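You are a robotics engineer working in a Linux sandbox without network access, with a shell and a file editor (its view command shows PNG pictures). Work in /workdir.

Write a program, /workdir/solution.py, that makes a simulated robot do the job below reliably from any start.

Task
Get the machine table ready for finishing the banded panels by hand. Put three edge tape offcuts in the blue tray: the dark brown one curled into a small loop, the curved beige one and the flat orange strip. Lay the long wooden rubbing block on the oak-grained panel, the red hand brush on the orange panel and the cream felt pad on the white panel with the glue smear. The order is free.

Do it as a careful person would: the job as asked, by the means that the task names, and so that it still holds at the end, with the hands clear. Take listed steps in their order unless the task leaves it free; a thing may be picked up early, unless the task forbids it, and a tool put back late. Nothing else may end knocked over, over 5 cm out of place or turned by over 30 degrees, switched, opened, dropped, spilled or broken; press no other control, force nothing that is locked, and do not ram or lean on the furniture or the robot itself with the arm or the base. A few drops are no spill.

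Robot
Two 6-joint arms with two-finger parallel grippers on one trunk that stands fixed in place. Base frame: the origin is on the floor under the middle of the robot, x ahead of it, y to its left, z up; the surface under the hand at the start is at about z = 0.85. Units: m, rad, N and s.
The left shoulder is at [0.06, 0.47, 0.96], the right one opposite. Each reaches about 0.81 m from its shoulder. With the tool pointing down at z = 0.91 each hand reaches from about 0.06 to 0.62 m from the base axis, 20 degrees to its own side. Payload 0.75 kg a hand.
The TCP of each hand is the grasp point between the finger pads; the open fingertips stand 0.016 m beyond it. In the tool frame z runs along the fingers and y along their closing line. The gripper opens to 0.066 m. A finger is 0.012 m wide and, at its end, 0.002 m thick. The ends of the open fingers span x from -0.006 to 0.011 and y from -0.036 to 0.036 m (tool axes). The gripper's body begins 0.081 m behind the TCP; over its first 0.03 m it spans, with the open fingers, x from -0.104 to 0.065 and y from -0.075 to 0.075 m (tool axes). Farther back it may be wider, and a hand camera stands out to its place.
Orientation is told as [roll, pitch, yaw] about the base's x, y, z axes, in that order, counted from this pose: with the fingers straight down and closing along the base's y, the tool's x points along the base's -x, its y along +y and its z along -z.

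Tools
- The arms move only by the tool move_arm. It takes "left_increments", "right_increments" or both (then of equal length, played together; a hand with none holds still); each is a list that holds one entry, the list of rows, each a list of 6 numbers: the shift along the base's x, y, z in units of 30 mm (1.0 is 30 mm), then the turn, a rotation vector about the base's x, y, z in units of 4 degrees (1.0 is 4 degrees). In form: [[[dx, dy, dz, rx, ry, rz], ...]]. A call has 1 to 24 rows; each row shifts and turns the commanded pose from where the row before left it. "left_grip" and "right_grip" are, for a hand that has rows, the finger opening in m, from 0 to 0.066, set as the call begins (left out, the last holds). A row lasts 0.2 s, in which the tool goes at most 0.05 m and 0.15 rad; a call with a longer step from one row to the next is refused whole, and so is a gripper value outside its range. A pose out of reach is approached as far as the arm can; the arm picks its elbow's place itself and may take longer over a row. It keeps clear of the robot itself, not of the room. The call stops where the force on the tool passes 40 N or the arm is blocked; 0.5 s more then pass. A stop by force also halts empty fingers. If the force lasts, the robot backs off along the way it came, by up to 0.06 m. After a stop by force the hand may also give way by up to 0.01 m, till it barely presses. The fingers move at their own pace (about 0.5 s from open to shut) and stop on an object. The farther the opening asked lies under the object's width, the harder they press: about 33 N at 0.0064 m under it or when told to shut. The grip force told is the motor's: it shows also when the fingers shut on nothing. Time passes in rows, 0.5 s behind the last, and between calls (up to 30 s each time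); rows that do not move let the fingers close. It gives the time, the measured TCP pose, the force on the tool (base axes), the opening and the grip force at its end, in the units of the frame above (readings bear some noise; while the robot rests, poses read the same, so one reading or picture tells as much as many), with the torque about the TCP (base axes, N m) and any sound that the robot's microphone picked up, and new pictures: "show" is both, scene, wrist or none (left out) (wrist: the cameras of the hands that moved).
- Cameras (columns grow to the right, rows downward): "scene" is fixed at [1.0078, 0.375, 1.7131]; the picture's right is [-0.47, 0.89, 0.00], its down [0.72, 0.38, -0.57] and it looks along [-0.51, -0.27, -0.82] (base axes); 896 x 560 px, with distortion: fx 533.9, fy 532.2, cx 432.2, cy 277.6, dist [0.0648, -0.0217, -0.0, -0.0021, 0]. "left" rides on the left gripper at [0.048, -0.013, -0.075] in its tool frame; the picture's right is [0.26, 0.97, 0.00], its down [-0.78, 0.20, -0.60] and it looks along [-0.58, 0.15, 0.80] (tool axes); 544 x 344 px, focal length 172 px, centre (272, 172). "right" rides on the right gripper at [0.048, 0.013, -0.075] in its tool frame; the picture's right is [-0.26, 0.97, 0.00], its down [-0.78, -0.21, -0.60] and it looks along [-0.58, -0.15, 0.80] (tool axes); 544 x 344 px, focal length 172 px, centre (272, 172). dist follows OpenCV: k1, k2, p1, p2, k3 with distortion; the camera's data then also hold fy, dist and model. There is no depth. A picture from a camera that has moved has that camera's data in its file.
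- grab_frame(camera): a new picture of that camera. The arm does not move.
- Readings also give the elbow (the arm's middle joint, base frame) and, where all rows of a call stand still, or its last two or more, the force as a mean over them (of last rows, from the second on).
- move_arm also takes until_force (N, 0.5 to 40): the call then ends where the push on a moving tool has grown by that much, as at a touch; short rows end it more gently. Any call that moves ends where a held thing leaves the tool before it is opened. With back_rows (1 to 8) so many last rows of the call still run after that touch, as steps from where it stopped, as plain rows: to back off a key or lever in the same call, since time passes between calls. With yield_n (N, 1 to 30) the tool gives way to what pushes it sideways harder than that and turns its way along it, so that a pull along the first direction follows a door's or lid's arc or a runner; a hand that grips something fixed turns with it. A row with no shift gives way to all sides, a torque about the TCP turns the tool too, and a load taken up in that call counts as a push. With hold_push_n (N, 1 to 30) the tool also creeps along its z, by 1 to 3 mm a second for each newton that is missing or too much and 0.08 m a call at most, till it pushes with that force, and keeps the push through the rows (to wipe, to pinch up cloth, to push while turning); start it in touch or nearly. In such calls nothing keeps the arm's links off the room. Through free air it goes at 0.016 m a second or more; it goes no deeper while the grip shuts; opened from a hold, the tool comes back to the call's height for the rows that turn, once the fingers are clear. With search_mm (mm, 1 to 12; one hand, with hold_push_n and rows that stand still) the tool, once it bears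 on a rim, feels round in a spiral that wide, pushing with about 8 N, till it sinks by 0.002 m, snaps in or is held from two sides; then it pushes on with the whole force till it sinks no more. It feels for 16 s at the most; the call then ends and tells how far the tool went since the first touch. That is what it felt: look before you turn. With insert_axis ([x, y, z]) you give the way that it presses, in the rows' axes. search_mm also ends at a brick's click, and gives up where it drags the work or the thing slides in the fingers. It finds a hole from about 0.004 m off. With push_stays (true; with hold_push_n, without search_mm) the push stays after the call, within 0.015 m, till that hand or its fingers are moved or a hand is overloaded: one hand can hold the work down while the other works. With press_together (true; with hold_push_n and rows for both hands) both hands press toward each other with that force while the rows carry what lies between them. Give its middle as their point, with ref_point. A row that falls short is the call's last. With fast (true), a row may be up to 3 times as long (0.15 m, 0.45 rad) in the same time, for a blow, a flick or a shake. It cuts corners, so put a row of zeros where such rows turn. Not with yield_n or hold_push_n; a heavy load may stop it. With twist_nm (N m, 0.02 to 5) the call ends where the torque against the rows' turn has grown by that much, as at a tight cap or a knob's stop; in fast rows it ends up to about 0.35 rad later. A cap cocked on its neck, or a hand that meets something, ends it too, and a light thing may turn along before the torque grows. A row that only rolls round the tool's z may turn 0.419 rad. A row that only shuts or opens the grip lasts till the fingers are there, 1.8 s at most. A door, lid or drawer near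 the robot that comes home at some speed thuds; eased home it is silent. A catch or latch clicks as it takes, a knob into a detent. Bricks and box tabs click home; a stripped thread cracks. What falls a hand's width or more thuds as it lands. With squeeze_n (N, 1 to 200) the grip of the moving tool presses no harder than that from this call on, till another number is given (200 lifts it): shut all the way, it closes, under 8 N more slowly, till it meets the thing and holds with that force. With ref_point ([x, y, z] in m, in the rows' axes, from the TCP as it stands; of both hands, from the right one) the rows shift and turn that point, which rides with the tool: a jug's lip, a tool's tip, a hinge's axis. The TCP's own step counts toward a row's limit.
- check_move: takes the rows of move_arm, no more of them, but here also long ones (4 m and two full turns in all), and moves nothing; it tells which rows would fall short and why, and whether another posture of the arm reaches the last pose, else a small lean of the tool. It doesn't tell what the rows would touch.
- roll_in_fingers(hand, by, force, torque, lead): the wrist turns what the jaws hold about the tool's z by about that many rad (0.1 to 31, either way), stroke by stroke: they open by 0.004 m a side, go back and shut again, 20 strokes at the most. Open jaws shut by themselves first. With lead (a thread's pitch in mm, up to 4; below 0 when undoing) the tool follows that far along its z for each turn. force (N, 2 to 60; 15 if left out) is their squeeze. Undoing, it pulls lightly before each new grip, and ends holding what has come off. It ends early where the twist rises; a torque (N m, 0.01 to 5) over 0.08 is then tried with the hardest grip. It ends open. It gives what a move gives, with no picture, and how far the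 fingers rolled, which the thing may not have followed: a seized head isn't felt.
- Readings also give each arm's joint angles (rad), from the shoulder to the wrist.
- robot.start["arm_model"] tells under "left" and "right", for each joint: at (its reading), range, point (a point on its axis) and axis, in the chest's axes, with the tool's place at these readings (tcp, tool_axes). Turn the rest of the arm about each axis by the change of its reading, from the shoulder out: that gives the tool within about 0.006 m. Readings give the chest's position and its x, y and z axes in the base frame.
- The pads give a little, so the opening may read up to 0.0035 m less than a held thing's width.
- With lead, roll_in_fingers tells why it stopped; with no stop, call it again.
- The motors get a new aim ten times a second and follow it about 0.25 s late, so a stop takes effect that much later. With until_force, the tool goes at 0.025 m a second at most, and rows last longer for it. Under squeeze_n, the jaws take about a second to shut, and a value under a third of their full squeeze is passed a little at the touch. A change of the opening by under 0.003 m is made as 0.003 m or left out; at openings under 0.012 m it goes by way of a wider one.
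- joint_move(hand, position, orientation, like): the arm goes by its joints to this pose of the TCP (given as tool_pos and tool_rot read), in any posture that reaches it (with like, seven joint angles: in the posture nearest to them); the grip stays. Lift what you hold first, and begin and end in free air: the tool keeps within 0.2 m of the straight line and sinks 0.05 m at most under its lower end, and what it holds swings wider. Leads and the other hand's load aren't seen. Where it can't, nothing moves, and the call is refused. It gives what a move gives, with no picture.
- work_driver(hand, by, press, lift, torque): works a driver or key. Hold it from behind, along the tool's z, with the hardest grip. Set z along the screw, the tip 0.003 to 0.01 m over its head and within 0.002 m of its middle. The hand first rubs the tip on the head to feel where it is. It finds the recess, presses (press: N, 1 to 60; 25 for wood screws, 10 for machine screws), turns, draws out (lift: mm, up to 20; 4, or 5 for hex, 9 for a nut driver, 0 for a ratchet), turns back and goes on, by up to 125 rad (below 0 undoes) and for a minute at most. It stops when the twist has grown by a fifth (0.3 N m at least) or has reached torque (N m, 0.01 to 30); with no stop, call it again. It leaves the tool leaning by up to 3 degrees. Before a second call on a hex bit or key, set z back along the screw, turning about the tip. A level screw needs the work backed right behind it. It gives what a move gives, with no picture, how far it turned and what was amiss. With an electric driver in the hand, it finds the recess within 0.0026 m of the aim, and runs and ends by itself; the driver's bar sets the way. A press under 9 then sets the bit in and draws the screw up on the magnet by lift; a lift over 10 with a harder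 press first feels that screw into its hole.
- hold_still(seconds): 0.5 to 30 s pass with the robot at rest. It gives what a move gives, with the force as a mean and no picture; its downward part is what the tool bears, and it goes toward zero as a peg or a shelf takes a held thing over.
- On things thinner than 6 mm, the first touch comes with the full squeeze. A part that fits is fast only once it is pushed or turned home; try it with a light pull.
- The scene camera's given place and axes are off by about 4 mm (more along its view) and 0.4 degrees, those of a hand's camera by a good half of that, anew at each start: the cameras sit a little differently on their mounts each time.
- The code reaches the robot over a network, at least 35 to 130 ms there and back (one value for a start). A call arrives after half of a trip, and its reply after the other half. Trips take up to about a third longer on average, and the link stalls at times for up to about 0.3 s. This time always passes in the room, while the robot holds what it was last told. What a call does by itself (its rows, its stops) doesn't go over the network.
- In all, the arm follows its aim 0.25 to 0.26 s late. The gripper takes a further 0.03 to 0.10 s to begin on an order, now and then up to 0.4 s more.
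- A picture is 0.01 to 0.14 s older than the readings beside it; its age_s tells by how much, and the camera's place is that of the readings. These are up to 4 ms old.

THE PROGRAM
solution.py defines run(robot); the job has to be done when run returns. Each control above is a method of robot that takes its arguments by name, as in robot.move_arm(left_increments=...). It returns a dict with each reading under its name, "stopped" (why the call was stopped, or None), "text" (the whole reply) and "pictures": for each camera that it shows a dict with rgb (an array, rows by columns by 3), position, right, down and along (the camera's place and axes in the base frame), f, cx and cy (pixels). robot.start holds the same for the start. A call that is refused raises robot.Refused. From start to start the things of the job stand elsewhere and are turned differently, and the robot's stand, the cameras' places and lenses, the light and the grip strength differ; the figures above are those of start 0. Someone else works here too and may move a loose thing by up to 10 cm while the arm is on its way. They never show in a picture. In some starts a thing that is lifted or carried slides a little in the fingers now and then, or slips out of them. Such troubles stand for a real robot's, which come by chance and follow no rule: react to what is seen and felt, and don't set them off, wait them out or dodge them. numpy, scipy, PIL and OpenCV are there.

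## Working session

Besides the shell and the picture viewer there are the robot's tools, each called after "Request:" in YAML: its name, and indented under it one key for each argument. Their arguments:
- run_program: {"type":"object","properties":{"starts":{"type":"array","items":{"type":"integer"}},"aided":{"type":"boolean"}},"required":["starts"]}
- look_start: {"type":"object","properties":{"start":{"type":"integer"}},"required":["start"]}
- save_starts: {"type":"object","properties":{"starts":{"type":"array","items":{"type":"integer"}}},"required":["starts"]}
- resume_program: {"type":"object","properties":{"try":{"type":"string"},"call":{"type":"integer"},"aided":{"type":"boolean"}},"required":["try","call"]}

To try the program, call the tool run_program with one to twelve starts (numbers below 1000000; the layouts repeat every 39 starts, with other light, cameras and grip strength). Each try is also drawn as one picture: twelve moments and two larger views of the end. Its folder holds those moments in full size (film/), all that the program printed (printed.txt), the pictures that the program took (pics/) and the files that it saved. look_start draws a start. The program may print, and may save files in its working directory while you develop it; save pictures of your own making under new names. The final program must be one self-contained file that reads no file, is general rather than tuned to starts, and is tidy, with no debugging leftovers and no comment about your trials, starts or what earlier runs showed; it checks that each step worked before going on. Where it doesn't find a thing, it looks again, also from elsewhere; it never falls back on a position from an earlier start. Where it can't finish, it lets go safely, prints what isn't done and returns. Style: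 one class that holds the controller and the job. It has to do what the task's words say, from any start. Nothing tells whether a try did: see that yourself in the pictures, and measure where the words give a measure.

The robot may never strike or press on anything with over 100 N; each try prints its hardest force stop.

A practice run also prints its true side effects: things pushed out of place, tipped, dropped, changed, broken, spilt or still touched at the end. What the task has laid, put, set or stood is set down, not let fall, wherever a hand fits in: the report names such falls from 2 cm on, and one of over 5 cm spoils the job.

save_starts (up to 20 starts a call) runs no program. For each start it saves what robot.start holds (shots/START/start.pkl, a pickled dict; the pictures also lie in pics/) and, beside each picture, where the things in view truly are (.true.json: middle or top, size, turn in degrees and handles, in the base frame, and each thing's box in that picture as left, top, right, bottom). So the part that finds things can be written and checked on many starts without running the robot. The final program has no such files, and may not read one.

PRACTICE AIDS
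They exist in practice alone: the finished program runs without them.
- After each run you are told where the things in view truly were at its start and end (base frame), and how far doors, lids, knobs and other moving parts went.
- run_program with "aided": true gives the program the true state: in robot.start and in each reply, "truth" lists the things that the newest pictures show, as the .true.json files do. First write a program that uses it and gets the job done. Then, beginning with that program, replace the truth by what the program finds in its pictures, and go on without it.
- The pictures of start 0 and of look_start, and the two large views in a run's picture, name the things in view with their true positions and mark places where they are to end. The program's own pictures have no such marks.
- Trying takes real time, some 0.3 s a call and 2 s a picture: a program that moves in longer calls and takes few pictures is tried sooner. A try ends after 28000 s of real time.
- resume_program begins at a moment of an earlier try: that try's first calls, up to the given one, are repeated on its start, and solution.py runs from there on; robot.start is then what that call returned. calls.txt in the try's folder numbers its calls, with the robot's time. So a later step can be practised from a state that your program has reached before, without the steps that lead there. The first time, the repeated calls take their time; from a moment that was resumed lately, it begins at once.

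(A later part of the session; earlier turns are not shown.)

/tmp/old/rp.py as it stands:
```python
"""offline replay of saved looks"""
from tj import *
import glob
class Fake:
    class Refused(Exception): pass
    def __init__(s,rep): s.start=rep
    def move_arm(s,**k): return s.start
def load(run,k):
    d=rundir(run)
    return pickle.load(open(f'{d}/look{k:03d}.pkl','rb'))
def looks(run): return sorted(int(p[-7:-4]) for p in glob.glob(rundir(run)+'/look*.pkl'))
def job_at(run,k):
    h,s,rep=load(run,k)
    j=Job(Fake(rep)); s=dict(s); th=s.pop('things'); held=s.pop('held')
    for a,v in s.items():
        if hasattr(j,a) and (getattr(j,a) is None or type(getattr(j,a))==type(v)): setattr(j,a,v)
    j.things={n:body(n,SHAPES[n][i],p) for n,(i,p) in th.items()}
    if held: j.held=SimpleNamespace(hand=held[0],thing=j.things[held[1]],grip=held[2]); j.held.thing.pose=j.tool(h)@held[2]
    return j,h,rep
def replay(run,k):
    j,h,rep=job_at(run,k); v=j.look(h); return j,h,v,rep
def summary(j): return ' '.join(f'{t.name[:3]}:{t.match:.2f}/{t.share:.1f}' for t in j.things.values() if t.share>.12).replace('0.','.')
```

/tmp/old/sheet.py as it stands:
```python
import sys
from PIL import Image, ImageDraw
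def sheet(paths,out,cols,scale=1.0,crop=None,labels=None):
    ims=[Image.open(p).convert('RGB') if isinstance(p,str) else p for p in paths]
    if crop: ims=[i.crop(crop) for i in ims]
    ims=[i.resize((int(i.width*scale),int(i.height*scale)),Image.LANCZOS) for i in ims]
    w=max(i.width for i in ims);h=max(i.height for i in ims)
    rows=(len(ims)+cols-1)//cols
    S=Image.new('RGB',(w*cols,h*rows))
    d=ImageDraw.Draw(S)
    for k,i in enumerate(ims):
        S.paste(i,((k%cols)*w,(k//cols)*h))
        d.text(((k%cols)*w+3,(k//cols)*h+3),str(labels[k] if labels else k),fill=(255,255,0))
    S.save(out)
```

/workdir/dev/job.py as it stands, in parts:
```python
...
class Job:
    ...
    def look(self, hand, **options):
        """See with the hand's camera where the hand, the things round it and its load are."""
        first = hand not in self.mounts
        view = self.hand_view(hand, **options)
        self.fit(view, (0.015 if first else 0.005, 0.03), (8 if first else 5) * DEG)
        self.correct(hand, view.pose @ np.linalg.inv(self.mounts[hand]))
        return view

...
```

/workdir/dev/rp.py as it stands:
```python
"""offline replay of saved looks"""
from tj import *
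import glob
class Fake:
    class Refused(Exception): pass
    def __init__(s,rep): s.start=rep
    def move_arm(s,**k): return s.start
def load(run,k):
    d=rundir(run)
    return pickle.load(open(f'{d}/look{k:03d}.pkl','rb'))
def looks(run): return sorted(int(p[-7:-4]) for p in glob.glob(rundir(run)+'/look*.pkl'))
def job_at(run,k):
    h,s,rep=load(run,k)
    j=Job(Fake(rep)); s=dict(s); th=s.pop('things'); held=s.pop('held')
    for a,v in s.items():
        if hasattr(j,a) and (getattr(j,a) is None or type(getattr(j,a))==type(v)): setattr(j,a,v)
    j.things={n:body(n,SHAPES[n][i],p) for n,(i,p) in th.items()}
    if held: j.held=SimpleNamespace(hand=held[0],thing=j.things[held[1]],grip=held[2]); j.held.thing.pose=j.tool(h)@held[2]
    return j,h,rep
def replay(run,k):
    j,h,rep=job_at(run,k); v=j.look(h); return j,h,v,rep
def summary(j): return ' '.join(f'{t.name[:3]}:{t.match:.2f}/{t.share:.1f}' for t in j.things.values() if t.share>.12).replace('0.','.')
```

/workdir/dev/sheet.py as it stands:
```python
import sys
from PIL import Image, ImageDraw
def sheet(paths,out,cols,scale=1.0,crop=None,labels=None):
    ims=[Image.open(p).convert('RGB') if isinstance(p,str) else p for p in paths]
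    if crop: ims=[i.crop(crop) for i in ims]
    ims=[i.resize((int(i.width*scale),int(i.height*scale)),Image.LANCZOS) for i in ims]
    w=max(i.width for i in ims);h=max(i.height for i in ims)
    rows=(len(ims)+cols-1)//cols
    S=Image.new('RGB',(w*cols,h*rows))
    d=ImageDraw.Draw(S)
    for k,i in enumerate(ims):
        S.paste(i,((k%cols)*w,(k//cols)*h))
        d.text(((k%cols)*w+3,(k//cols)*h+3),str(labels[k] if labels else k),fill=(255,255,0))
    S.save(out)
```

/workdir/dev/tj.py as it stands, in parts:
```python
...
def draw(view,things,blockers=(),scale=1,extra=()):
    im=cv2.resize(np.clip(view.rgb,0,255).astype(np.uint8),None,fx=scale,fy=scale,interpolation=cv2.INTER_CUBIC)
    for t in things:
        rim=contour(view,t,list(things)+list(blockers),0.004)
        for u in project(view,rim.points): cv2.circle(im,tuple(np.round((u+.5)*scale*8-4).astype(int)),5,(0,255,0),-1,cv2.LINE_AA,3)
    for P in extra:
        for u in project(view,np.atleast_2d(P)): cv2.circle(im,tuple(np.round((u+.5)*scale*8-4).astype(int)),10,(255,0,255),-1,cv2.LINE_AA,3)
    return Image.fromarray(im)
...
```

```bash
cd /workdir/dev; export OMP_NUM_THREADS=1 OPENBLAS_NUM_THREADS=1; cat > w4.py <<'E'
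from rp import *
from sheet import sheet
import sys
ims=[];L=[]
for a in sys.argv[1:]:
    run,k=a.split('/'); j,h,rep=job_at(run,int(k)); v=j.look(h); print(a,summary(j))
    ims.append(draw(v,list(j.things.values()))); L.append(a)
sheet(ims,'/workdir/view/a.png',3,labels=L)
E
python3 w4.py 19:56/24 19:59/6 19:61/20 19:81/14 19:58/18 19:87/48; grep -A3 -E '#(6) ' ../runs/019_start59/log.txt | cut -c1-200;  grep -A3 -E '#(20) ' ../runs/019_start61/log.txt | cut -c1-200; grep -A4 -E '#(14) ' ../runs/019_start81/log.txt | cut -c1-200
```

```text
19:56/24 tra:.96/.3 bru:.30/.8 cur:.96/.4
19:59/6 tra:.99/.3 bru:.32/.8 loo:.94/.4
19:61/20 tra:.96/.3 whi:.56/.2 blo:.33/.8 pad:.99/.2 cur:.56/.4
19:81/14 tra:.13/.4 oak:.96/.5 blo:.97/.8
19:58/18 tra:.93/.6 oak:.97/.5 whi:.24/.3 bru:.95/.5 blo:.94/.9 ora:.98/.5 pad:.94/1.0 str:.96/1.0
19:87/48 tra:.94/.8 ora:.44/.8 oak:.75/.4 whi:1.00/.3 bru:.98/.9 blo:.99/.9 pad:.90/.3
  #6 c21 l t38 z0.940 err[-7.1 5.3 -5.1][2.8 -0.5 0.1] d1.5 w0.0357 tra:.99/.3 bru:.24/.8 loo:.94/.4
      load true tilt 0 z [0.88, 0.958] | mine tilt 0 z 0.881 0.958
LAY brush c 21
  #7 c24 l t46 z0.956 err[-7.3 0.5 -1.1][2.0 -0.6 -0.2] d6.3 dgrip[1.0 -0.9 3.4][0.9 -0.3 -0.5] w0.0357 ora:.91/.3 oak:.96/.2 bru:.95/.8<12>
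  #20 c67 r t114 z0.909 err[2.4 -6.6 -1.0][-2.6 -0.8 3.9] d4.9 w0.0313 tra:.96/.3 whi:.58/.2 blo:.25/.8 pad:.99/.2 cur:.58/.4
      load true tilt 0 z [0.881, 0.913] | mine tilt 0 z 0.883 0.916
LAY block c 67
  #21 c70 r t121 z0.957 err[-2.0 3.4 -4.5][-4.3 -0.2 2.9] d11.5 w0.0313 tra:.85/.4 oak:.98/.5 blo:1.00/.8
  #14 c51 r t84 z0.949 err[1.4 -2.1 0.6][0.9 -1.4 -0.6] d5.3 w0.0314 tra:.11/.4 oak:.96/.5 blo:.98/.8
      load true tilt 1 z [0.923, 0.958] | mine tilt 0 z 0.924 0.957
    settle x2 miss[-0.3 -0.1 -0.9][-0.1 -0.2 0.0] F[-19.3, -13.3, -3.6]
  #15 c54 r t88 z0.908 err[2.5 -1.0 0.4][-0.2 -1.2 -2.5] d1.5 w0.0314 tra:.58/.3 oak:.99/.4 blo:.99/.8
      load true tilt 1 z [0.882, 0.916] | mine tilt 1 z 0.881 0.916
```

View /workdir/view/a.png

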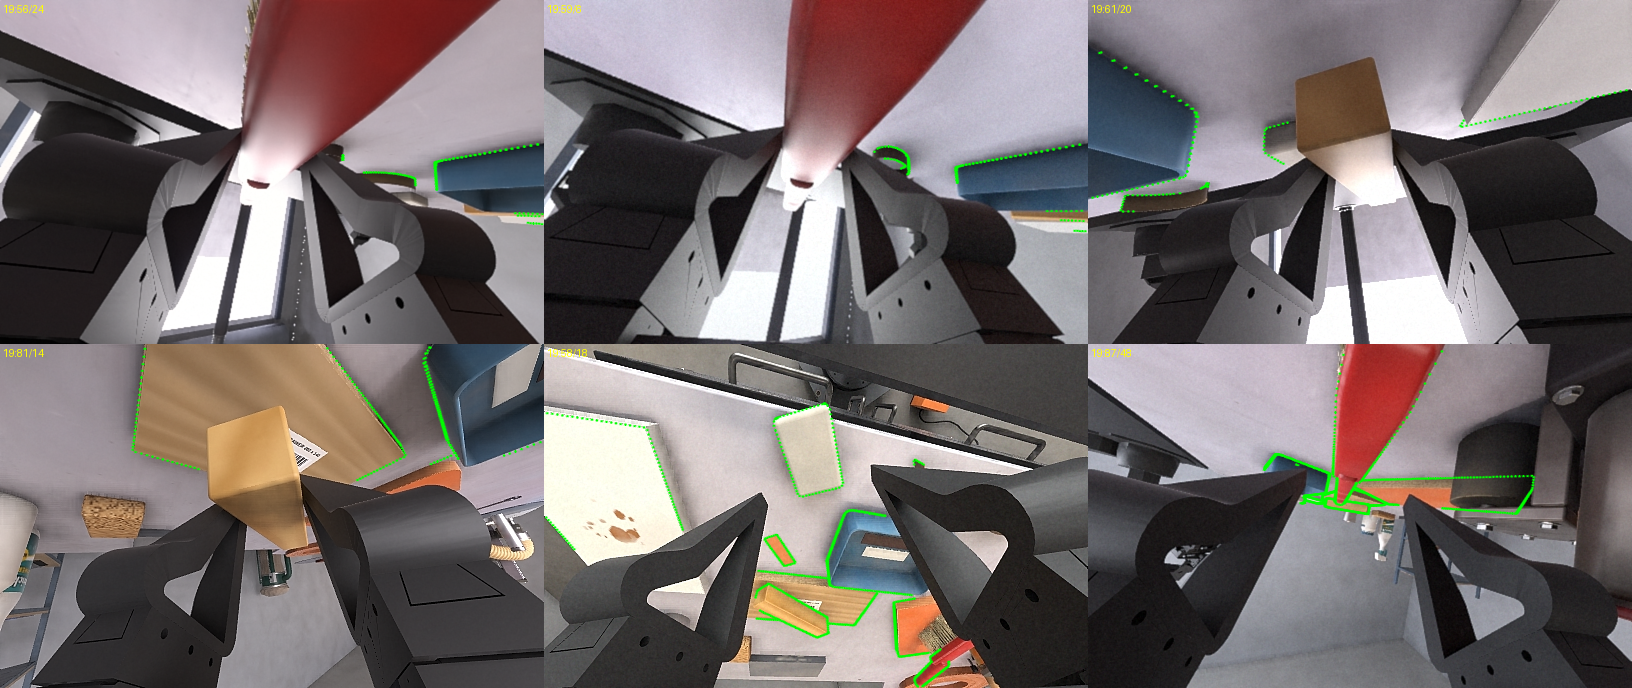

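Request:
run_program:
  starts: [78,79,82,103,105,106,109,110,111,112,115,116]
  aided: true

```text
start 78: the program ran to its end; ended at 293 s after 189 calls; force stops 0; side effects: none; picture: runs/021_start78/film.png
truly, at the start (base frame, m): curled dark offcut middle [0.299, 0.152, 0.859], turned -147.0 degrees; blue offcut tray middle [0.42, -0.04, 0.872], turned 90.0 degrees; curled tape offcut middle [0.258, 0.021, 0.861], turned 83.0 degrees; wooden rubbing block middle [0.308, -0.231, 0.866], turned -2.0 degrees; oak drawer panel middle [0.59, -0.14, 0.859], turned 90.0 degrees; hand brush middle [0.391, 0.303, 0.889], turned -88.0 degrees; orange shelf panel middle [0.631, 0.205, 0.859], turned -155.0 degrees; hard felt pad middle [0.318, -0.152, 0.862], turned -91.0 degrees; white door panel middle [0.43, -0.39, 0.859], turned 0.0 degrees; tape offcut middle [0.464, -0.191, 0.85], turned -40.0 degrees; tape offcut middle [0.381, -0.027, 0.854], turned 90.0 degrees; tape offcut middle [0.406, -0.039, 0.854], turned 90.0 degrees; tape offcut middle [0.433, -0.031, 0.854], turned 90.0 degrees; shelf label middle [0.542, 0.207, 0.868], turned -155.0 degrees; part label middle [0.59, -0.14, 0.868], turned 90.0 degrees; spares drawer middle [0.362, 0.263, 0.677], slid to 0.0 (shut 0.0, open 0.34)
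truly, at the end (base frame, m): curled dark offcut middle [0.395, -0.011, 0.864], turned 87.0 degrees; blue offcut tray middle [0.42, -0.04, 0.872], turned 90.0 degrees; curled tape offcut middle [0.459, -0.05, 0.866], turned 77.0 degrees; wooden rubbing block middle [0.591, -0.149, 0.884], turned 53.0 degrees; oak drawer panel middle [0.59, -0.14, 0.859], turned 90.0 degrees; hand brush middle [0.631, 0.21, 0.907], turned -178.0 degrees; orange shelf panel middle [0.631, 0.205, 0.859], turned -155.0 degrees; hard felt pad middle [0.43, -0.391, 0.88], turned -135.0 degrees; white door panel middle [0.43, -0.39, 0.859], turned 0.0 degrees; tape offcut middle [0.427, -0.055, 0.855], turned -1.0 degrees; glue pot lid middle [0.62, 0.54, 0.976], turned to -0.0 degrees (shut 0.0, open 105.0); shelf label middle [0.542, 0.207, 0.868], turned -155.0 degrees; pressure roller middle [0.63, 0.408, 0.884], turned to 0.0 degrees (shut 0.0, open 360.0); spares drawer middle [0.362, 0.263, 0.677], slid to 0.0 (shut 0.0, open 0.34); glue roller middle [0.686, 0.422, 0.884], turned to 0.0 degrees (shut 0.0, open 360.0); tape offcut middle [0.406, -0.039, 0.854], turned 90.0 degrees
truly, parts that move: spares drawer slides from 0 (shut) to 340 (open) mm: 0 at the start, 0 to 0 on the way, 0 at the end; glue pot lid turns from 0 (shut) to 105 (open) degrees: -0 at the start, -0 to -0 on the way, -0 at the end; pressure roller turns from 0 (shut) to 360 (open) degrees: 0 at the start, 0 to 0 on the way, 0 at the end; glue roller turns from 0 (shut) to 360 (open) degrees: 0 at the start, 0 to 0 on the way, 0 at the end; tool drawer slides from 0 (shut) to 340 (open) mm: 0 at the start, 0 to 0 on the way, 0 at the end
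Done: all six things are seen in their places.

start 79: the program ran to its end; ended at 297 s after 200 calls; force stops 0; side effects: none; picture: runs/021_start79/film.png
truly, at the start (base frame, m): curled dark offcut middle [0.402, 0.125, 0.859], turned -129.0 degrees; blue offcut tray middle [0.46, -0.04, 0.872], turned 90.0 degrees; curled tape offcut middle [0.291, -0.02, 0.861], turned -156.0 degrees; wooden rubbing block middle [0.42, -0.26, 0.866], turned 0.0 degrees; oak drawer panel middle [0.63, -0.14, 0.859], turned 90.0 degrees; hand brush middle [0.386, 0.368, 0.889], turned -26.0 degrees; orange shelf panel middle [0.716, 0.169, 0.859], turned 35.0 degrees; hard felt pad middle [0.285, -0.178, 0.862], turned 124.0 degrees; white door panel middle [0.47, -0.39, 0.859], turned 0.0 degrees; tape offcut middle [0.476, -0.177, 0.85], turned -79.0 degrees; tape offcut middle [0.421, -0.027, 0.854], turned 90.0 degrees; tape offcut middle [0.446, -0.039, 0.854], turned 90.0 degrees; tape offcut middle [0.473, -0.031, 0.854], turned 90.0 degrees; part label middle [0.63, -0.14, 0.868], turned 90.0 degrees; tool drawer middle [0.362, -0.247, 0.677], slid to 0.0 (shut 0.0, open 0.34); spares drawer middle [0.362, 0.213, 0.677], slid to 0.0 (shut 0.0, open 0.34)
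truly, at the end (base frame, m): curled dark offcut middle [0.472, -0.033, 0.865], turned 120.0 degrees; blue offcut tray middle [0.46, -0.04, 0.872], turned 90.0 degrees; curled tape offcut middle [0.419, -0.053, 0.866], turned -99.0 degrees; wooden rubbing block middle [0.632, -0.151, 0.884], turned 49.0 degrees; oak drawer panel middle [0.63, -0.14, 0.859], turned 90.0 degrees; hand brush middle [0.613, 0.158, 0.907], turned -18.0 degrees; orange shelf panel middle [0.716, 0.169, 0.859], turned 35.0 degrees; hard felt pad middle [0.469, -0.391, 0.88], turned 127.0 degrees; white door panel middle [0.47, -0.39, 0.859], turned 0.0 degrees; tape offcut middle [0.476, -0.057, 0.855], turned 0.0 degrees; glue pot lid middle [0.62, 0.49, 0.976], turned to -0.0 degrees (shut 0.0, open 105.0); pressure roller middle [0.63, 0.358, 0.884], turned to 0.0 degrees (shut 0.0, open 360.0); ring spanner middle [0.433, 0.723, 0.854], turned -155.0 degrees; tool drawer middle [0.362, -0.247, 0.677], slid to 0.0 (shut 0.0, open 0.34); glue roller middle [0.686, 0.372, 0.884], turned to 0.0 degrees (shut 0.0, open 360.0); spares drawer middle [0.362, 0.213, 0.677], slid to 0.0 (shut 0.0, open 0.34)
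truly, parts that move: tool drawer slides from 0 (shut) to 340 (open) mm: 0 at the start, 0 to 0 on the way, 0 at the end; spares drawer slides from 0 (shut) to 340 (open) mm: 0 at the start, 0 to 0 on the way, 0 at the end; glue pot lid turns from 0 (shut) to 105 (open) degrees: -0 at the start, -0 to -0 on the way, -0 at the end; pressure roller turns from 0 (shut) to 360 (open) degrees: 0 at the start, 0 to 0 on the way, 0 at the end; glue roller turns from 0 (shut) to 360 (open) degrees: 0 at the start, 0 to 0 on the way, 0 at the end; main switch turns from 0 (shut) to 60 (open) degrees: 60 at the start, 60 to 60 on the way, 60 at the end
Not confirmed: the strip was laid, but is not seen at the end.

start 82: the program ran to its end; ended at 311 s after 205 calls; force stops 0; side effects: none; picture: runs/021_start82/film.png
truly, at the start (base frame, m): curled dark offcut middle [0.309, 0.182, 0.859], turned 153.0 degrees; blue offcut tray middle [0.466, 0.01, 0.872], turned 90.0 degrees; curled tape offcut middle [0.329, 0.038, 0.861], turned -162.0 degrees; wooden rubbing block middle [0.426, -0.21, 0.866], turned 0.0 degrees; oak drawer panel middle [0.636, -0.09, 0.859], turned 90.0 degrees; hand brush middle [0.371, 0.321, 0.889], turned -25.0 degrees; orange shelf panel middle [0.688, 0.227, 0.859], turned 173.0 degrees; hard felt pad middle [0.261, -0.17, 0.862], turned 21.0 degrees; white door panel middle [0.476, -0.34, 0.859], turned 0.0 degrees; tape offcut middle [0.517, -0.143, 0.85], turned 70.0 degrees; tape offcut middle [0.427, 0.023, 0.854], turned 90.0 degrees; tape offcut middle [0.452, 0.011, 0.854], turned 90.0 degrees; tape offcut middle [0.479, 0.019, 0.854], turned 90.0 degrees; part label middle [0.636, -0.09, 0.868],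 turned 90.0 degrees; shelf label middle [0.614, 0.277, 0.868], turned 173.0 degrees; spares drawer middle [0.362, 0.263, 0.677], slid to 0.0 (shut 0.0, open 0.34)
truly, at the end (base frame, m): curled dark offcut middle [0.478, 0.025, 0.864], turned 111.0 degrees; blue offcut tray middle [0.466, 0.01, 0.872], turned 90.0 degrees; curled tape offcut middle [0.432, -0.007, 0.866], turned -104.0 degrees; wooden rubbing block middle [0.637, -0.11, 0.884], turned 52.0 degrees; oak drawer panel middle [0.636, -0.09, 0.859], turned 90.0 degrees; hand brush middle [0.644, 0.241, 0.907], turned -30.0 degrees; orange shelf panel middle [0.688, 0.227, 0.859], turned 173.0 degrees; hard felt pad middle [0.476, -0.34, 0.88], turned -15.0 degrees; white door panel middle [0.476, -0.34, 0.859], turned 0.0 degrees; tape offcut middle [0.487, -0.022, 0.855], turned 2.0 degrees; glue pot lid middle [0.62, 0.54, 0.976], turned to -0.0 degrees (shut 0.0, open 105.0); pressure roller middle [0.63, 0.408, 0.884], turned to 0.0 degrees (shut 0.0, open 360.0); shelf label middle [0.614, 0.277, 0.868], turned 173.0 degrees; spares drawer middle [0.362, 0.263, 0.677], slid to 0.0 (shut 0.0, open 0.34); glue roller middle [0.686, 0.422, 0.884], turned to 0.0 degrees (shut 0.0, open 360.0); tool drawer middle [0.362, -0.197, 0.677], slid to 0.0 (shut 0.0, open 0.34)
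truly, parts that move: spares drawer slides from 0 (shut) to 340 (open) mm: 0 at the start, 0 to 0 on the way, 0 at the end; glue pot lid turns from 0 (shut) to 105 (open) degrees: -0 at the start, -0 to -0 on the way, -0 at the end; pressure roller turns from 0 (shut) to 360 (open) degrees: 0 at the start, 0 to 0 on the way, 0 at the end; glue roller turns from 0 (shut) to 360 (open) degrees: 0 at the start, 0 to 0 on the way, 0 at the end; tool drawer slides from 0 (shut) to 340 (open) mm: 0 at the start, 0 to 0 on the way, 0 at the end
Trying again: the loop has moved.
Done: all six things are seen in their places.

start 103: the program ran to its end; ended at 291 s after 206 calls; force stops 1, the hardest at 40 N; side effects: none; picture: runs/021_start103/film.png
truly, at the start (base frame, m): curled dark offcut middle [0.482, 0.064, 0.859], turned 60.0 degrees; blue offcut tray middle [0.463, -0.099, 0.872], turned 173.0 degrees; curled tape offcut middle [0.29, -0.103, 0.861], turned -130.0 degrees; wooden rubbing block middle [0.342, -0.355, 0.866], turned 82.0 degrees; oak drawer panel middle [0.692, -0.19, 0.859], turned 90.0 degrees; hand brush middle [0.399, 0.216, 0.889], turned 6.0 degrees; orange shelf panel middle [0.729, 0.173, 0.859], turned -1.0 degrees; hard felt pad middle [0.432, -0.258, 0.862], turned 176.0 degrees; white door panel middle [0.583, -0.452, 0.859], turned 166.0 degrees; tape offcut middle [0.557, -0.284, 0.85], turned -179.0 degrees; tape offcut middle [0.446, -0.136, 0.854], turned 173.0 degrees; tape offcut middle [0.46, -0.113, 0.854], turned 173.0 degrees; tape offcut middle [0.455, -0.085, 0.854], turned 173.0 degrees; tool drawer middle [0.362, -0.297, 0.677], slid to 0.0 (shut 0.0, open 0.34); part label middle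 [0.692, -0.19, 0.868], turned 90.0 degrees; spares drawer middle [0.362, 0.163, 0.677], slid to 0.0 (shut 0.0, open 0.34)
truly, at the end (base frame, m): curled dark offcut middle [0.485, -0.107, 0.865], turned -6.0 degrees; blue offcut tray middle [0.463, -0.098, 0.872], turned 174.0 degrees; curled tape offcut middle [0.472, -0.058, 0.865], turned 169.0 degrees; wooden rubbing block middle [0.692, -0.19, 0.885], turned 53.0 degrees; oak drawer panel middle [0.692, -0.19, 0.859], turned 90.0 degrees; hand brush middle [0.641, 0.204, 0.907], turned -40.0 degrees; orange shelf panel middle [0.729, 0.173, 0.859], turned -1.0 degrees; hard felt pad middle [0.585, -0.451, 0.88], turned 151.0 degrees; white door panel middle [0.583, -0.452, 0.859], turned 166.0 degrees; tape offcut middle [0.48, -0.092, 0.855], turned -177.0 degrees; glue pot lid middle [0.62, 0.44, 0.976], turned to -0.0 degrees (shut 0.0, open 105.0); tape offcut middle [0.446, -0.136, 0.854], turned 174.0 degrees; ring spanner middle [0.433, 0.673, 0.854], turned -155.0 degrees; pressure roller middle [0.63, 0.308, 0.884], turned to 0.0 degrees (shut 0.0, open 360.0); tape offcut middle [0.461, -0.112, 0.854], turned 174.0 degrees; tool drawer middle [0.362, -0.297, 0.677], slid to 0.0 (shut 0.0, open 0.34)
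truly, parts that move: tool drawer slides from 0 (shut) to 340 (open) mm: 0 at the start, 0 to 0 on the way, 0 at the end; spares drawer slides from 0 (shut) to 340 (open) mm: 0 at the start, 0 to 0 on the way, 0 at the end; glue pot lid turns from 0 (shut) to 105 (open) degrees: -0 at the start, -0 to -0 on the way, -0 at the end; pressure roller turns from 0 (shut) to 360 (open) degrees: 0 at the start, 0 to 0 on the way, 0 at the end; glue roller turns from 0 (shut) to 360 (open) degrees: 0 at the start, 0 to 0 on the way, 0 at the end; wing screw turns from 0 (shut) to 180 (open) degrees: 0 at the start, 0 to 0 on the way, 0 at the end
Trying again: stopped in row 1 (right hand): the force on the tool passed its limit at 40 N (the readings are from after the stop); the commanded pose is now the measured one.
Trying again: the strip has shifted in the fingers.
Done: all six things are seen in their places.

start 105: the program ran to its end; ended at 302 s after 190 calls; force stops 0; side effects: none; picture: runs/021_start105/film.png
truly, at the start (base frame, m): curled dark offcut middle [0.38, 0.16, 0.859], turned -8.0 degrees; blue offcut tray middle [0.482, -0.09, 0.872], turned 90.0 degrees; curled tape offcut middle [0.267, -0.082, 0.861], turned 26.0 degrees; wooden rubbing block middle [0.415, -0.305, 0.866], turned 3.0 degrees; oak drawer panel middle [0.652, -0.19, 0.859], turned 90.0 degrees; hand brush middle [0.479, 0.169, 0.889], turned 94.0 degrees; orange shelf panel middle [0.754, 0.136, 0.859], turned 145.0 degrees; hard felt pad middle [0.374, -0.128, 0.862], turned -86.0 degrees; white door panel middle [0.536, -0.452, 0.859], turned 171.0 degrees; tape offcut middle [0.533, -0.241, 0.85], turned 119.0 degrees; tape offcut middle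 [0.443, -0.077, 0.854], turned 90.0 degrees; tape offcut middle [0.468, -0.089, 0.854], turned 90.0 degrees; tape offcut middle [0.495, -0.081, 0.854], turned 90.0 degrees; part label middle [0.652, -0.19, 0.868], turned 90.0 degrees; tool drawer middle [0.362, -0.297, 0.677], slid to 0.0 (shut 0.0, open 0.34); spares drawer middle [0.362, 0.163, 0.677], slid to 0.0 (shut 0.0, open 0.34)
truly, at the end (base frame, m): curled dark offcut middle [0.504, -0.054, 0.864], turned -56.0 degrees; blue offcut tray middle [0.487, -0.089, 0.872], turned 91.0 degrees; curled tape offcut middle [0.453, -0.107, 0.866], turned -98.0 degrees; wooden rubbing block middle [0.653, -0.21, 0.884], turned 52.0 degrees; oak drawer panel middle [0.652, -0.19, 0.859], turned 90.0 degrees; hand brush middle [0.751, 0.128, 0.907], turned 153.0 degrees; orange shelf panel middle [0.754, 0.136, 0.859], turned 145.0 degrees; hard felt pad middle [0.537, -0.452, 0.88], turned -136.0 degrees; white door panel middle [0.536, -0.452, 0.859], turned 171.0 degrees; tape offcut middle [0.497, -0.105, 0.855], turned 180.0 degrees; glue pot lid middle [0.62, 0.44, 0.976], turned to -0.0 degrees (shut 0.0, open 105.0); ring spanner middle [0.433, 0.673, 0.854], turned -155.0 degrees; pressure roller middle [0.63, 0.308, 0.884], turned to 0.0 degrees (shut 0.0, open 360.0); tape offcut middle [0.47, -0.09, 0.854], turned 91.0 degrees; tape offcut middle [0.445, -0.077, 0.854], turned 91.0 degrees; tool drawer middle [0.362, -0.297, 0.677], slid to 0.0 (shut 0.0, open 0.34)
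truly, parts that move: tool drawer slides from 0 (shut) to 340 (open) mm: 0 at the start, 0 to 0 on the way, 0 at the end; spares drawer slides from 0 (shut) to 340 (open) mm: 0 at the start, 0 to 0 on the way, 0 at the end; glue pot lid turns from 0 (shut) to 105 (open) degrees: -0 at the start, -0 to -0 on the way, -0 at the end; pressure roller turns from 0 (shut) to 360 (open) degrees: 0 at the start, 0 to 0 on the way, 0 at the end; glue roller turns from 0 (shut) to 360 (open) degrees: 0 at the start, 0 to 0 on the way, 0 at the end; wing screw turns from 0 (shut) to 180 (open) degrees: 0 at the start, 0 to 0 on the way, 0 at the end
Done: all six things are seen in their places.

start 106: the program ran to its end; ended at 308 s after 200 calls; force stops 0; side effects: none; picture: runs/021_start106/film.png
truly, at the start (base frame, m): curled dark offcut middle [0.303, 0.259, 0.859], turned 51.0 degrees; blue offcut tray middle [0.42, -0.036, 0.872], turned 90.0 degrees; curled tape offcut middle [0.266, -0.072, 0.861], turned 171.0 degrees; wooden rubbing block middle [0.374, -0.261, 0.866], turned 6.0 degrees; oak drawer panel middle [0.59, -0.136, 0.859], turned 90.0 degrees; hand brush middle [0.432, 0.213, 0.889], turned -94.0 degrees; orange shelf panel middle [0.683, 0.241, 0.859], turned -152.0 degrees; hard felt pad middle [0.27, -0.181, 0.862], turned -178.0 degrees; white door panel middle [0.43, -0.386, 0.859], turned 0.0 degrees; tape offcut middle [0.445, -0.181, 0.85], turned 145.0 degrees; tape offcut middle [0.381, -0.023, 0.854], turned 90.0 degrees; tape offcut middle [0.406, -0.035, 0.854], turned 90.0 degrees; tape offcut middle [0.433, -0.027, 0.854], turned 90.0 degrees; part label middle [0.59, -0.136, 0.868], turned 90.0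 degrees; tool drawer middle [0.362, -0.197, 0.677], slid to 0.0 (shut 0.0, open 0.34); shelf label middle [0.594, 0.239, 0.868], turned -152.0 degrees
truly, at the end (base frame, m): curled dark offcut middle [0.434, -0.023, 0.865], turned -60.0 degrees; blue offcut tray middle [0.418, -0.036, 0.872], turned 90.0 degrees; curled tape offcut middle [0.383, -0.012, 0.873], turned -83.0 degrees; wooden rubbing block middle [0.59, -0.155, 0.884], turned -120.0 degrees; oak drawer panel middle [0.59, -0.136, 0.859], turned 90.0 degrees; hand brush middle [0.627, 0.23, 0.907], turned -10.0 degrees; orange shelf panel middle [0.683, 0.241, 0.859], turned -152.0 degrees; hard felt pad middle [0.43, -0.387, 0.88], turned 143.0 degrees; white door panel middle [0.43, -0.386, 0.859], turned 0.0 degrees; tape offcut middle [0.435, -0.044, 0.855], turned 180.0 degrees; glue pot lid middle [0.62, 0.54, 0.976], turned to -0.0 degrees (shut 0.0, open 105.0); pressure roller middle [0.63, 0.408, 0.884], turned to 0.0 degrees (shut 0.0, open 360.0); shelf label middle [0.594, 0.239, 0.868], turned -152.0 degrees; spares drawer middle [0.362, 0.263, 0.677], slid to 0.0 (shut 0.0, open 0.34); glue roller middle [0.686, 0.422, 0.884], turned to 0.0 degrees (shut 0.0, open 360.0); tape offcut middle [0.405, -0.035, 0.854], turned 90.0 degrees
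truly, parts that move: tool drawer slides from 0 (shut) to 340 (open) mm: 0 at the start, 0 to 0 on the way, 0 at the end; glue pot lid turns from 0 (shut) to 105 (open) degrees: -0 at the start, -0 to -0 on the way, -0 at the end; pressure roller turns from 0 (shut) to 360 (open) degrees: 0 at the start, 0 to 0 on the way, 0 at the end; spares drawer slides from 0 (shut) to 340 (open) mm: 0 at the start, 0 to 0 on the way, 0 at the end; glue roller turns from 0 (shut) to 360 (open) degrees: 0 at the start, 0 to 0 on the way, 0 at the end
Trying again: the curve has moved.
Done: all six things are seen in their places.

start 109: the program ran to its end; ended at 277 s after 178 calls; force stops 0; side effects: none; picture: runs/021_start109/film.png
truly, at the start (base frame, m): curled dark offcut middle [0.36, 0.06, 0.859], turned -45.0 degrees; blue offcut tray middle [0.508, -0.09, 0.872], turned 90.0 degrees; curled tape offcut middle [0.286, -0.057, 0.861], turned 179.0 degrees; wooden rubbing block middle [0.455, -0.311, 0.866], turned 4.0 degrees; oak drawer panel middle [0.678, -0.19, 0.859], turned 90.0 degrees; hand brush middle [0.435, 0.287, 0.889], turned -47.0 degrees; orange shelf panel middle [0.72, 0.121, 0.859], turned 179.0 degrees; hard felt pad middle [0.314, -0.207, 0.862], turned 102.0 degrees; white door panel middle [0.414, -0.466, 0.859], turned -16.0 degrees; tape offcut middle [0.485, -0.225, 0.85], turned 124.0 degrees; tape offcut middle [0.469, -0.077, 0.854], turned 90.0 degrees; tape offcut middle [0.494, -0.089, 0.854], turned 90.0 degrees; tape offcut middle [0.521, -0.081, 0.854], turned 90.0 degrees; part label middle [0.678, -0.19, 0.868], turned 90.0 degrees; spares drawer middle [0.362, 0.163, 0.677], slid to 0.0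 (shut 0.0, open 0.34); shelf label middle [0.64, 0.162, 0.868], turned 179.0 degrees
truly, at the end (base frame, m): curled dark offcut middle [0.53, -0.066, 0.864], turned -100.0 degrees; blue offcut tray middle [0.508, -0.09, 0.872], turned 90.0 degrees; curled tape offcut middle [0.473, -0.097, 0.866], turned -104.0 degrees; wooden rubbing block middle [0.677, -0.208, 0.884], turned 53.0 degrees; oak drawer panel middle [0.678, -0.19, 0.859], turned 90.0 degrees; hand brush middle [0.619, 0.155, 0.907], turned -46.0 degrees; orange shelf panel middle [0.72, 0.121, 0.859], turned 179.0 degrees; hard felt pad middle [0.414, -0.466, 0.88], turned 51.0 degrees; white door panel middle [0.414, -0.466, 0.859], turned -16.0 degrees; tape offcut middle [0.525, -0.126, 0.855], turned 179.0 degrees; glue pot lid middle [0.62, 0.44, 0.976], turned to -0.0 degrees (shut 0.0, open 105.0); ring spanner middle [0.433, 0.673, 0.854], turned -155.0 degrees; pressure roller middle [0.63, 0.308, 0.884], turned to 0.0 degrees (shut 0.0, open 360.0); tool drawer middle [0.362, -0.297, 0.677], slid to 0.0 (shut 0.0, open 0.34); tape offcut middle [0.469, -0.077, 0.854], turned 90.0 degrees; tape offcut middle [0.494, -0.089, 0.854], turned 90.0 degrees
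truly, parts that move: spares drawer slides from 0 (shut) to 340 (open) mm: 0 at the start, 0 to 0 on the way, 0 at the end; glue pot lid turns from 0 (shut) to 105 (open) degrees: -0 at the start, -0 to -0 on the way, -0 at the end; pressure roller turns from 0 (shut) to 360 (open) degrees: 0 at the start, 0 to 0 on the way, 0 at the end; main switch turns from 0 (shut) to 60 (open) degrees: 60 at the start, 60 to 60 on the way, 60 at the end; tool drawer slides from 0 (shut) to 340 (open) mm: 0 at the start, 0 to 0 on the way, 0 at the end; glue roller turns from 0 (shut) to 360 (open) degrees: 0 at the start, 0 to 0 on the way, 0 at the end
Done: all six things are seen in their places.

start 110: the program ran to its end; ended at 292 s after 195 calls; force stops 0; side effects: none; picture: runs/021_start110/film.png
truly, at the start (base frame, m): curled dark offcut middle [0.311, 0.02, 0.859], turned -12.0 degrees; blue offcut tray middle [0.472, -0.052, 0.872], turned 105.0 degrees; curled tape offcut middle [0.319, -0.1, 0.861], turned -28.0 degrees; wooden rubbing block middle [0.422, -0.304, 0.866], turned 171.0 degrees; oak drawer panel middle [0.695, -0.19, 0.859], turned 90.0 degrees; hand brush middle [0.347, 0.209, 0.889], turned -14.0 degrees; orange shelf panel middle [0.699, 0.174, 0.859], turned 173.0 degrees; hard felt pad middle [0.313, -0.211, 0.862], turned -170.0 degrees; white door panel middle [0.535, -0.44, 0.859], turned 0.0 degrees; tape offcut middle [0.43, -0.218, 0.85], turned -69.0 degrees; tape offcut middle [0.431, -0.05, 0.854], turned 105.0 degrees; tape offcut middle [0.458, -0.055, 0.854], turned 105.0 degrees; tape offcut middle [0.482, -0.04, 0.854], turned 105.0 degrees; part label middle [0.695, -0.19, 0.868], turned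 90.0 degrees; spares drawer middle [0.362, 0.163, 0.677], slid to 0.0 (shut 0.0, open 0.34); shelf label middle [0.625, 0.224, 0.868], turned 173.0 degrees
truly, at the end (base frame, m): curled dark offcut middle [0.493, -0.064, 0.864], turned -100.0 degrees; blue offcut tray middle [0.472, -0.052, 0.872], turned 105.0 degrees; curled tape offcut middle [0.438, -0.065, 0.866], turned -86.0 degrees; wooden rubbing block middle [0.696, -0.209, 0.884], turned -135.0 degrees; oak drawer panel middle [0.695, -0.19, 0.859], turned 90.0 degrees; hand brush middle [0.631, 0.193, 0.907], turned -39.0 degrees; orange shelf panel middle [0.699, 0.174, 0.859], turned 173.0 degrees; hard felt pad middle [0.534, -0.439, 0.88], turned 150.0 degrees; white door panel middle [0.535, -0.44, 0.859], turned 0.0 degrees; tape offcut middle [0.486, -0.048, 0.855], turned 15.0 degrees; glue pot lid middle [0.62, 0.44, 0.976], turned to -0.0 degrees (shut 0.0, open 105.0); ring spanner middle [0.433, 0.673, 0.854], turned -155.0 degrees; pressure roller middle [0.63, 0.308, 0.884], turned to 0.0 degrees (shut 0.0, open 360.0); tool drawer middle [0.362, -0.297, 0.677], slid to 0.0 (shut 0.0, open 0.34); shelf label middle [0.625, 0.224, 0.868], turned 173.0 degrees; tape offcut middle [0.431, -0.05, 0.854], turned 105.0 degrees
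truly, parts that move: spares drawer slides from 0 (shut) to 340 (open) mm: 0 at the start, 0 to 0 on the way, 0 at the end; glue pot lid turns from 0 (shut) to 105 (open) degrees: -0 at the start, -0 to -0 on the way, -0 at the end; pressure roller turns from 0 (shut) to 360 (open) degrees: 0 at the start, 0 to 0 on the way, 0 at the end; main switch turns from 0 (shut) to 60 (open) degrees: 60 at the start, 60 to 60 on the way, 60 at the end; tool drawer slides from 0 (shut) to 340 (open) mm: 0 at the start, 0 to 0 on the way, 0 at the end; glue roller turns from 0 (shut) to 360 (open) degrees: 0 at the start, 0 to 0 on the way, 0 at the end
Done: all six things are seen in their places.

start 111: the program ran to its end; ended at 340 s after 210 calls; force stops 2, the hardest at 40 N; side effects: none; picture: runs/021_start111/film.png
truly, at the start (base frame, m): curled dark offcut middle [0.445, 0.208, 0.859], turned -17.0 degrees; blue offcut tray middle [0.455, 0.01, 0.872], turned 90.0 degrees; curled tape offcut middle [0.267, 0.073, 0.861], turned 51.0 degrees; wooden rubbing block middle [0.398, -0.199, 0.866], turned -16.0 degrees; oak drawer panel middle [0.625, -0.09, 0.859], turned 90.0 degrees; hand brush middle [0.376, 0.339, 0.889], turned 18.0 degrees; orange shelf panel middle [0.735, 0.233, 0.859], turned 0.0 degrees; hard felt pad middle [0.308, -0.092, 0.862], turned -173.0 degrees; white door panel middle [0.465, -0.34, 0.859], turned 0.0 degrees; tape offcut middle [0.489, -0.105, 0.85], turned -172.0 degrees; tape offcut middle [0.416, 0.023, 0.854], turned 90.0 degrees; tape offcut middle [0.441, 0.011, 0.854], turned 90.0 degrees; tape offcut middle [0.468, 0.019, 0.854], turned 90.0 degrees; part label middle [0.625, -0.09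, 0.868], turned 90.0 degrees; spares drawer middle [0.362, 0.263, 0.677], slid to 0.0 (shut 0.0, open 0.34); tool drawer middle [0.362, -0.197, 0.677], slid to 0.0 (shut 0.0, open 0.34)
truly, at the end (base frame, m): curled dark offcut middle [0.472, -0.002, 0.864], turned -64.0 degrees; blue offcut tray middle [0.456, 0.018, 0.872], turned 90.0 degrees; curled tape offcut middle [0.422, 0.035, 0.866], turned -101.0 degrees; wooden rubbing block middle [0.625, -0.09, 0.884], turned 52.0 degrees; oak drawer panel middle [0.625, -0.09, 0.859], turned 90.0 degrees; hand brush middle [0.741, 0.242, 0.907], turned 158.0 degrees; orange shelf panel middle [0.735, 0.233, 0.859], turned 0.0 degrees; hard felt pad middle [0.466, -0.339, 0.88], turned 150.0 degrees; white door panel middle [0.465, -0.34, 0.859], turned 0.0 degrees; tape offcut middle [0.477, 0.032, 0.872], turned 74.0 degrees; glue pot lid middle [0.62, 0.54, 0.976], turned to -0.0 degrees (shut 0.0, open 105.0); pressure roller middle [0.63, 0.408, 0.884], turned to 0.0 degrees (shut 0.0, open 360.0); spares drawer middle [0.362, 0.263, 0.677], slid to 0.0 (shut 0.0, open 0.34); tape offcut middle [0.416, 0.03, 0.854], turned 91.0 degrees; glue roller middle [0.686, 0.422, 0.884], turned to 0.0 degrees (shut 0.0, open 360.0)
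truly, parts that move: spares drawer slides from 0 (shut) to 340 (open) mm: 0 at the start, 0 to 0 on the way, 0 at the end; tool drawer slides from 0 (shut) to 340 (open) mm: 0 at the start, 0 to 0 on the way, 0 at the end; glue pot lid turns from 0 (shut) to 105 (open) degrees: -0 at the start, -0 to -0 on the way, -0 at the end; pressure roller turns from 0 (shut) to 360 (open) degrees: 0 at the start, 0 to 0 on the way, 0 at the end; glue roller turns from 0 (shut) to 360 (open) degrees: 0 at the start, 0 to 0 on the way, 0 at the end; wing screw turns from 0 (shut) to 180 (open) degrees: 0 at the start, 0 to 0 on the way, 0 at the end
Trying again: stopped in row 2 (left hand): the force on the tool passed its limit at 40 N (the readings are from after the stop); the commanded pose is now the measured one.
Trying again: stopped in row 2 (left hand): the force on the tool passed its limit at 40 N (the readings are from after the stop); the commanded pose is now the measured one.
Done: all six things are seen in their places.

start 112: the program ran to its end; ended at 295 s after 199 calls; force stops 0; side effects: none; picture: runs/021_start112/film.png
truly, at the start (base frame, m): curled dark offcut middle [0.341, 0.297, 0.859], turned -68.0 degrees; blue offcut tray middle [0.441, 0.01, 0.872], turned 90.0 degrees; curled tape offcut middle [0.322, 0.062, 0.861], turned -102.0 degrees; wooden rubbing block middle [0.387, -0.187, 0.866], turned 180.0 degrees; oak drawer panel middle [0.611, -0.09, 0.859], turned 90.0 degrees; hand brush middle [0.439, 0.356, 0.889], turned -89.0 degrees; orange shelf panel middle [0.677, 0.242, 0.859], turned 168.0 degrees; hard felt pad middle [0.303, -0.092, 0.862], turned -86.0 degrees; white door panel middle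 [0.484, -0.348, 0.859], turned -165.0 degrees; tape offcut middle [0.435, -0.14, 0.85], turned 179.0 degrees; tape offcut middle [0.402, 0.023, 0.854], turned 90.0 degrees; tape offcut middle [0.427, 0.011, 0.854], turned 90.0 degrees; tape offcut middle [0.454, 0.019, 0.854], turned 90.0 degrees; part label middle [0.611, -0.09, 0.868], turned 90.0 degrees; tool drawer middle [0.412, -0.197, 0.677], slid to 0.0 (shut 0.0, open 0.34)
truly, at the end (base frame, m): curled dark offcut middle [0.46, -0.024, 0.865], turned -68.0 degrees; blue offcut tray middle [0.441, 0.01, 0.872], turned 90.0 degrees; curled tape offcut middle [0.406, 0.02, 0.866], turned -110.0 degrees; wooden rubbing block middle [0.614, -0.12, 0.884], turned -127.0 degrees; oak drawer panel middle [0.611, -0.09, 0.859], turned 90.0 degrees; hand brush middle [0.681, 0.243, 0.907], turned -177.0 degrees; orange shelf panel middle [0.677, 0.242, 0.859], turned 168.0 degrees; hard felt pad middle [0.483, -0.341, 0.88], turned -150.0 degrees; white door panel middle [0.484, -0.348, 0.859], turned -165.0 degrees; tape offcut middle [0.458, -0.019, 0.855], turned -179.0 degrees; shelf label middle [0.607, 0.298, 0.868], turned 168.0 degrees; glue pot lid middle [0.67, 0.54, 0.976], turned to -0.0 degrees (shut 0.0, open 105.0); pressure roller middle [0.68, 0.408, 0.884], turned to 0.0 degrees (shut 0.0, open 360.0); spares drawer middle [0.412, 0.263, 0.677], slid to 0.0 (shut 0.0, open 0.34); tape offcut middle [0.402, 0.023, 0.854], turned 90.0 degrees
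truly, parts that move: tool drawer slides from 0 (shut) to 340 (open) mm: 0 at the start, 0 to 0 on the way, 0 at the end; glue pot lid turns from 0 (shut) to 105 (open) degrees: -0 at the start, -0 to -0 on the way, -0 at the end; pressure roller turns from 0 (shut) to 360 (open) degrees: 0 at the start, 0 to 0 on the way, 0 at the end; spares drawer slides from 0 (shut) to 340 (open) mm: 0 at the start, 0 to 0 on the way, 0 at the end; glue roller turns from 0 (shut) to 360 (open) degrees: 0 at the start, 0 to 0 on the way, 0 at the end; main switch turns from 0 (shut) to 60 (open) degrees: 60 at the start, 60 to 60 on the way, 60 at the end
Trying again: the loop has moved.
Done: all six things are seen in their places.

start 115: the program ran to its end; ended at 335 s after 215 calls; force stops 0; side effects: none; picture: runs/021_start115/film.png
truly, at the start (base frame, m): curled dark offcut middle [0.51, 0.203, 0.859], turned -161.0 degrees; blue offcut tray middle [0.514, -0.031, 0.872], turned -90.0 degrees; curled tape offcut middle [0.266, -0.023, 0.861], turned 83.0 degrees; wooden rubbing block middle [0.464, -0.21, 0.866], turned 0.0 degrees; oak drawer panel middle [0.674, -0.09, 0.859], turned 90.0 degrees; hand brush middle [0.497, 0.407, 0.889], turned -87.0 degrees; orange shelf panel middle [0.779, 0.224, 0.859], turned 166.0 degrees; hard felt pad middle [0.316, -0.174, 0.862], turned -84.0 degrees; white door panel middle [0.599, -0.34, 0.859], turned 174.0 degrees; tape offcut middle [0.406, -0.104, 0.85], turned 112.0 degrees; ring spanner middle [0.433, 0.773, 0.854], turned -155.0 degrees; green tie film roll middle [0.491, 0.85, 0.886], turned 0.0 degrees; glue pot lid middle [0.62, 0.54, 0.976], turned to -0.0 degrees (shut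 0.0, open 105.0); tape offcut middle [0.501, -0.04, 0.854], turned -90.0 degrees; tape offcut middle [0.528, -0.032, 0.854], turned -90.0 degrees; tape offcut middle [0.553, -0.044, 0.854], turned -90.0 degrees
truly, at the end (base frame, m): curled dark offcut middle [0.49, -0.005, 0.864], turned 106.0 degrees; blue offcut tray middle [0.514, -0.031, 0.872], turned -90.0 degrees; curled tape offcut middle [0.532, -0.054, 0.866], turned 49.0 degrees; wooden rubbing block middle [0.675, -0.133, 0.884], turned 44.0 degrees; oak drawer panel middle [0.674, -0.09, 0.859], turned 90.0 degrees; hand brush middle [0.779, 0.224, 0.907], turned 166.0 degrees; orange shelf panel middle [0.779, 0.224, 0.859], turned 166.0 degrees; hard felt pad middle [0.588, -0.34, 0.88], turned -148.0 degrees; white door panel middle [0.599, -0.34, 0.859], turned 174.0 degrees; tape offcut middle [0.53, -0.049, 0.855], turned -170.0 degrees; glue pot lid middle [0.62, 0.54, 0.976], turned to -0.0 degrees (shut 0.0, open 105.0); pressure roller middle [0.63, 0.408, 0.884], turned to 0.0 degrees (shut 0.0, open 360.0); spares drawer middle [0.362, 0.263, 0.677], slid to 0.0 (shut 0.0, open 0.34); glue roller middle [0.686, 0.422, 0.884], turned to 0.0 degrees (shut 0.0, open 360.0); ring spanner middle [0.433, 0.773, 0.854], turned -155.0 degrees; tool drawer middle [0.362, -0.197, 0.677], slid to 0.0 (shut 0.0, open 0.34)
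truly, parts that move: glue pot lid turns from 0 (shut) to 105 (open) degrees: -0 at the start, -0 to -0 on the way, -0 at the end; pressure roller turns from 0 (shut) to 360 (open) degrees: 0 at the start, 0 to 0 on the way, 0 at the end; glue roller turns from 0 (shut) to 360 (open) degrees: 0 at the start, 0 to 0 on the way, 0 at the end; spares drawer slides from 0 (shut) to 340 (open) mm: 0 at the start, 0 to 0 on the way, 0 at the end; tool drawer slides from 0 (shut) to 340 (open) mm: 0 at the start, 0 to 0 on the way, 0 at the end; emergency stop button slides from 0 (shut) to 8 (open) mm: 0 at the start, 0 to 0 on the way, 0 at the end
Trying again: the curve is not where it was seen.
Done: all six things are seen in their places.

start 116: the program ran to its end; ended at 300 s after 193 calls; force stops 0; side effects: none; picture: runs/021_start116/film.png
truly, at the start (base frame, m): curled dark offcut middle [0.337, 0.189, 0.859], turned 23.0 degrees; blue offcut tray middle [0.499, 0.01, 0.872], turned 90.0 degrees; curled tape offcut middle [0.356, 0.043, 0.861], turned -146.0 degrees; wooden rubbing block middle [0.47, -0.182, 0.866], turned 1.0 degrees; oak drawer panel middle [0.669, -0.09, 0.859], turned 90.0 degrees; hand brush middle [0.371, 0.391, 0.889], turned -76.0 degrees; orange shelf panel middle [0.625, 0.274, 0.859], turned 139.0 degrees; hard felt pad middle [0.322, -0.108, 0.862], turned 49.0 degrees; white door panel middle [0.551, -0.348, 0.859], turned 171.0 degrees; tape offcut middle [0.533, -0.122, 0.85], turned -25.0 degrees; tape offcut middle [0.46, 0.023, 0.854], turned 90.0 degrees; tape offcut middle [0.485, 0.011, 0.854], turned 90.0 degrees; tape offcut middle [0.512, 0.019, 0.854], turned 90.0 degrees
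truly, at the end (base frame, m): curled dark offcut middle [0.516, 0.041, 0.864], turned 114.0 degrees; blue offcut tray middle [0.499, 0.01, 0.872], turned 90.0 degrees; curled tape offcut middle [0.462, -0.011, 0.866], turned -106.0 degrees; wooden rubbing block middle [0.672, -0.127, 0.884], turned 52.0 degrees; oak drawer panel middle [0.669, -0.09, 0.859], turned 90.0 degrees; hand brush middle [0.637, 0.271, 0.907], turned 162.0 degrees; orange shelf panel middle [0.625, 0.274, 0.859], turned 139.0 degrees; hard felt pad middle [0.55, -0.348, 0.88], turned 6.0 degrees; white door panel middle [0.551, -0.348, 0.859], turned 171.0 degrees; tape offcut middle [0.513, -0.022, 0.855], turned 4.0 degrees; shelf label middle [0.591, 0.357, 0.868], turned 139.0 degrees; glue pot lid middle [0.67, 0.54, 0.976], turned to -0.0 degrees (shut 0.0, open 105.0); pressure roller middle [0.68, 0.408, 0.884], turned to 0.0 degrees (shut 0.0, open 360.0); spares drawer middle [0.412, 0.263, 0.677], slid to 0.0 (shut 0.0, open 0.34)
truly, parts that move: glue pot lid turns from 0 (shut) to 105 (open) degrees: -0 at the start, -0 to -0 on the way, -0 at the end; pressure roller turns from 0 (shut) to 360 (open) degrees: 0 at the start, 0 to 0 on the way, 0 at the end; spares drawer slides from 0 (shut) to 340 (open) mm: 0 at the start, 0 to 0 on the way, 0 at the end; glue roller turns from 0 (shut) to 360 (open) degrees: 0 at the start, 0 to 0 on the way, 0 at the end; tool drawer slides from 0 (shut) to 340 (open) mm: 0 at the start, 0 to 0 on the way, 0 at the end
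Done: all six things are seen in their places.
```

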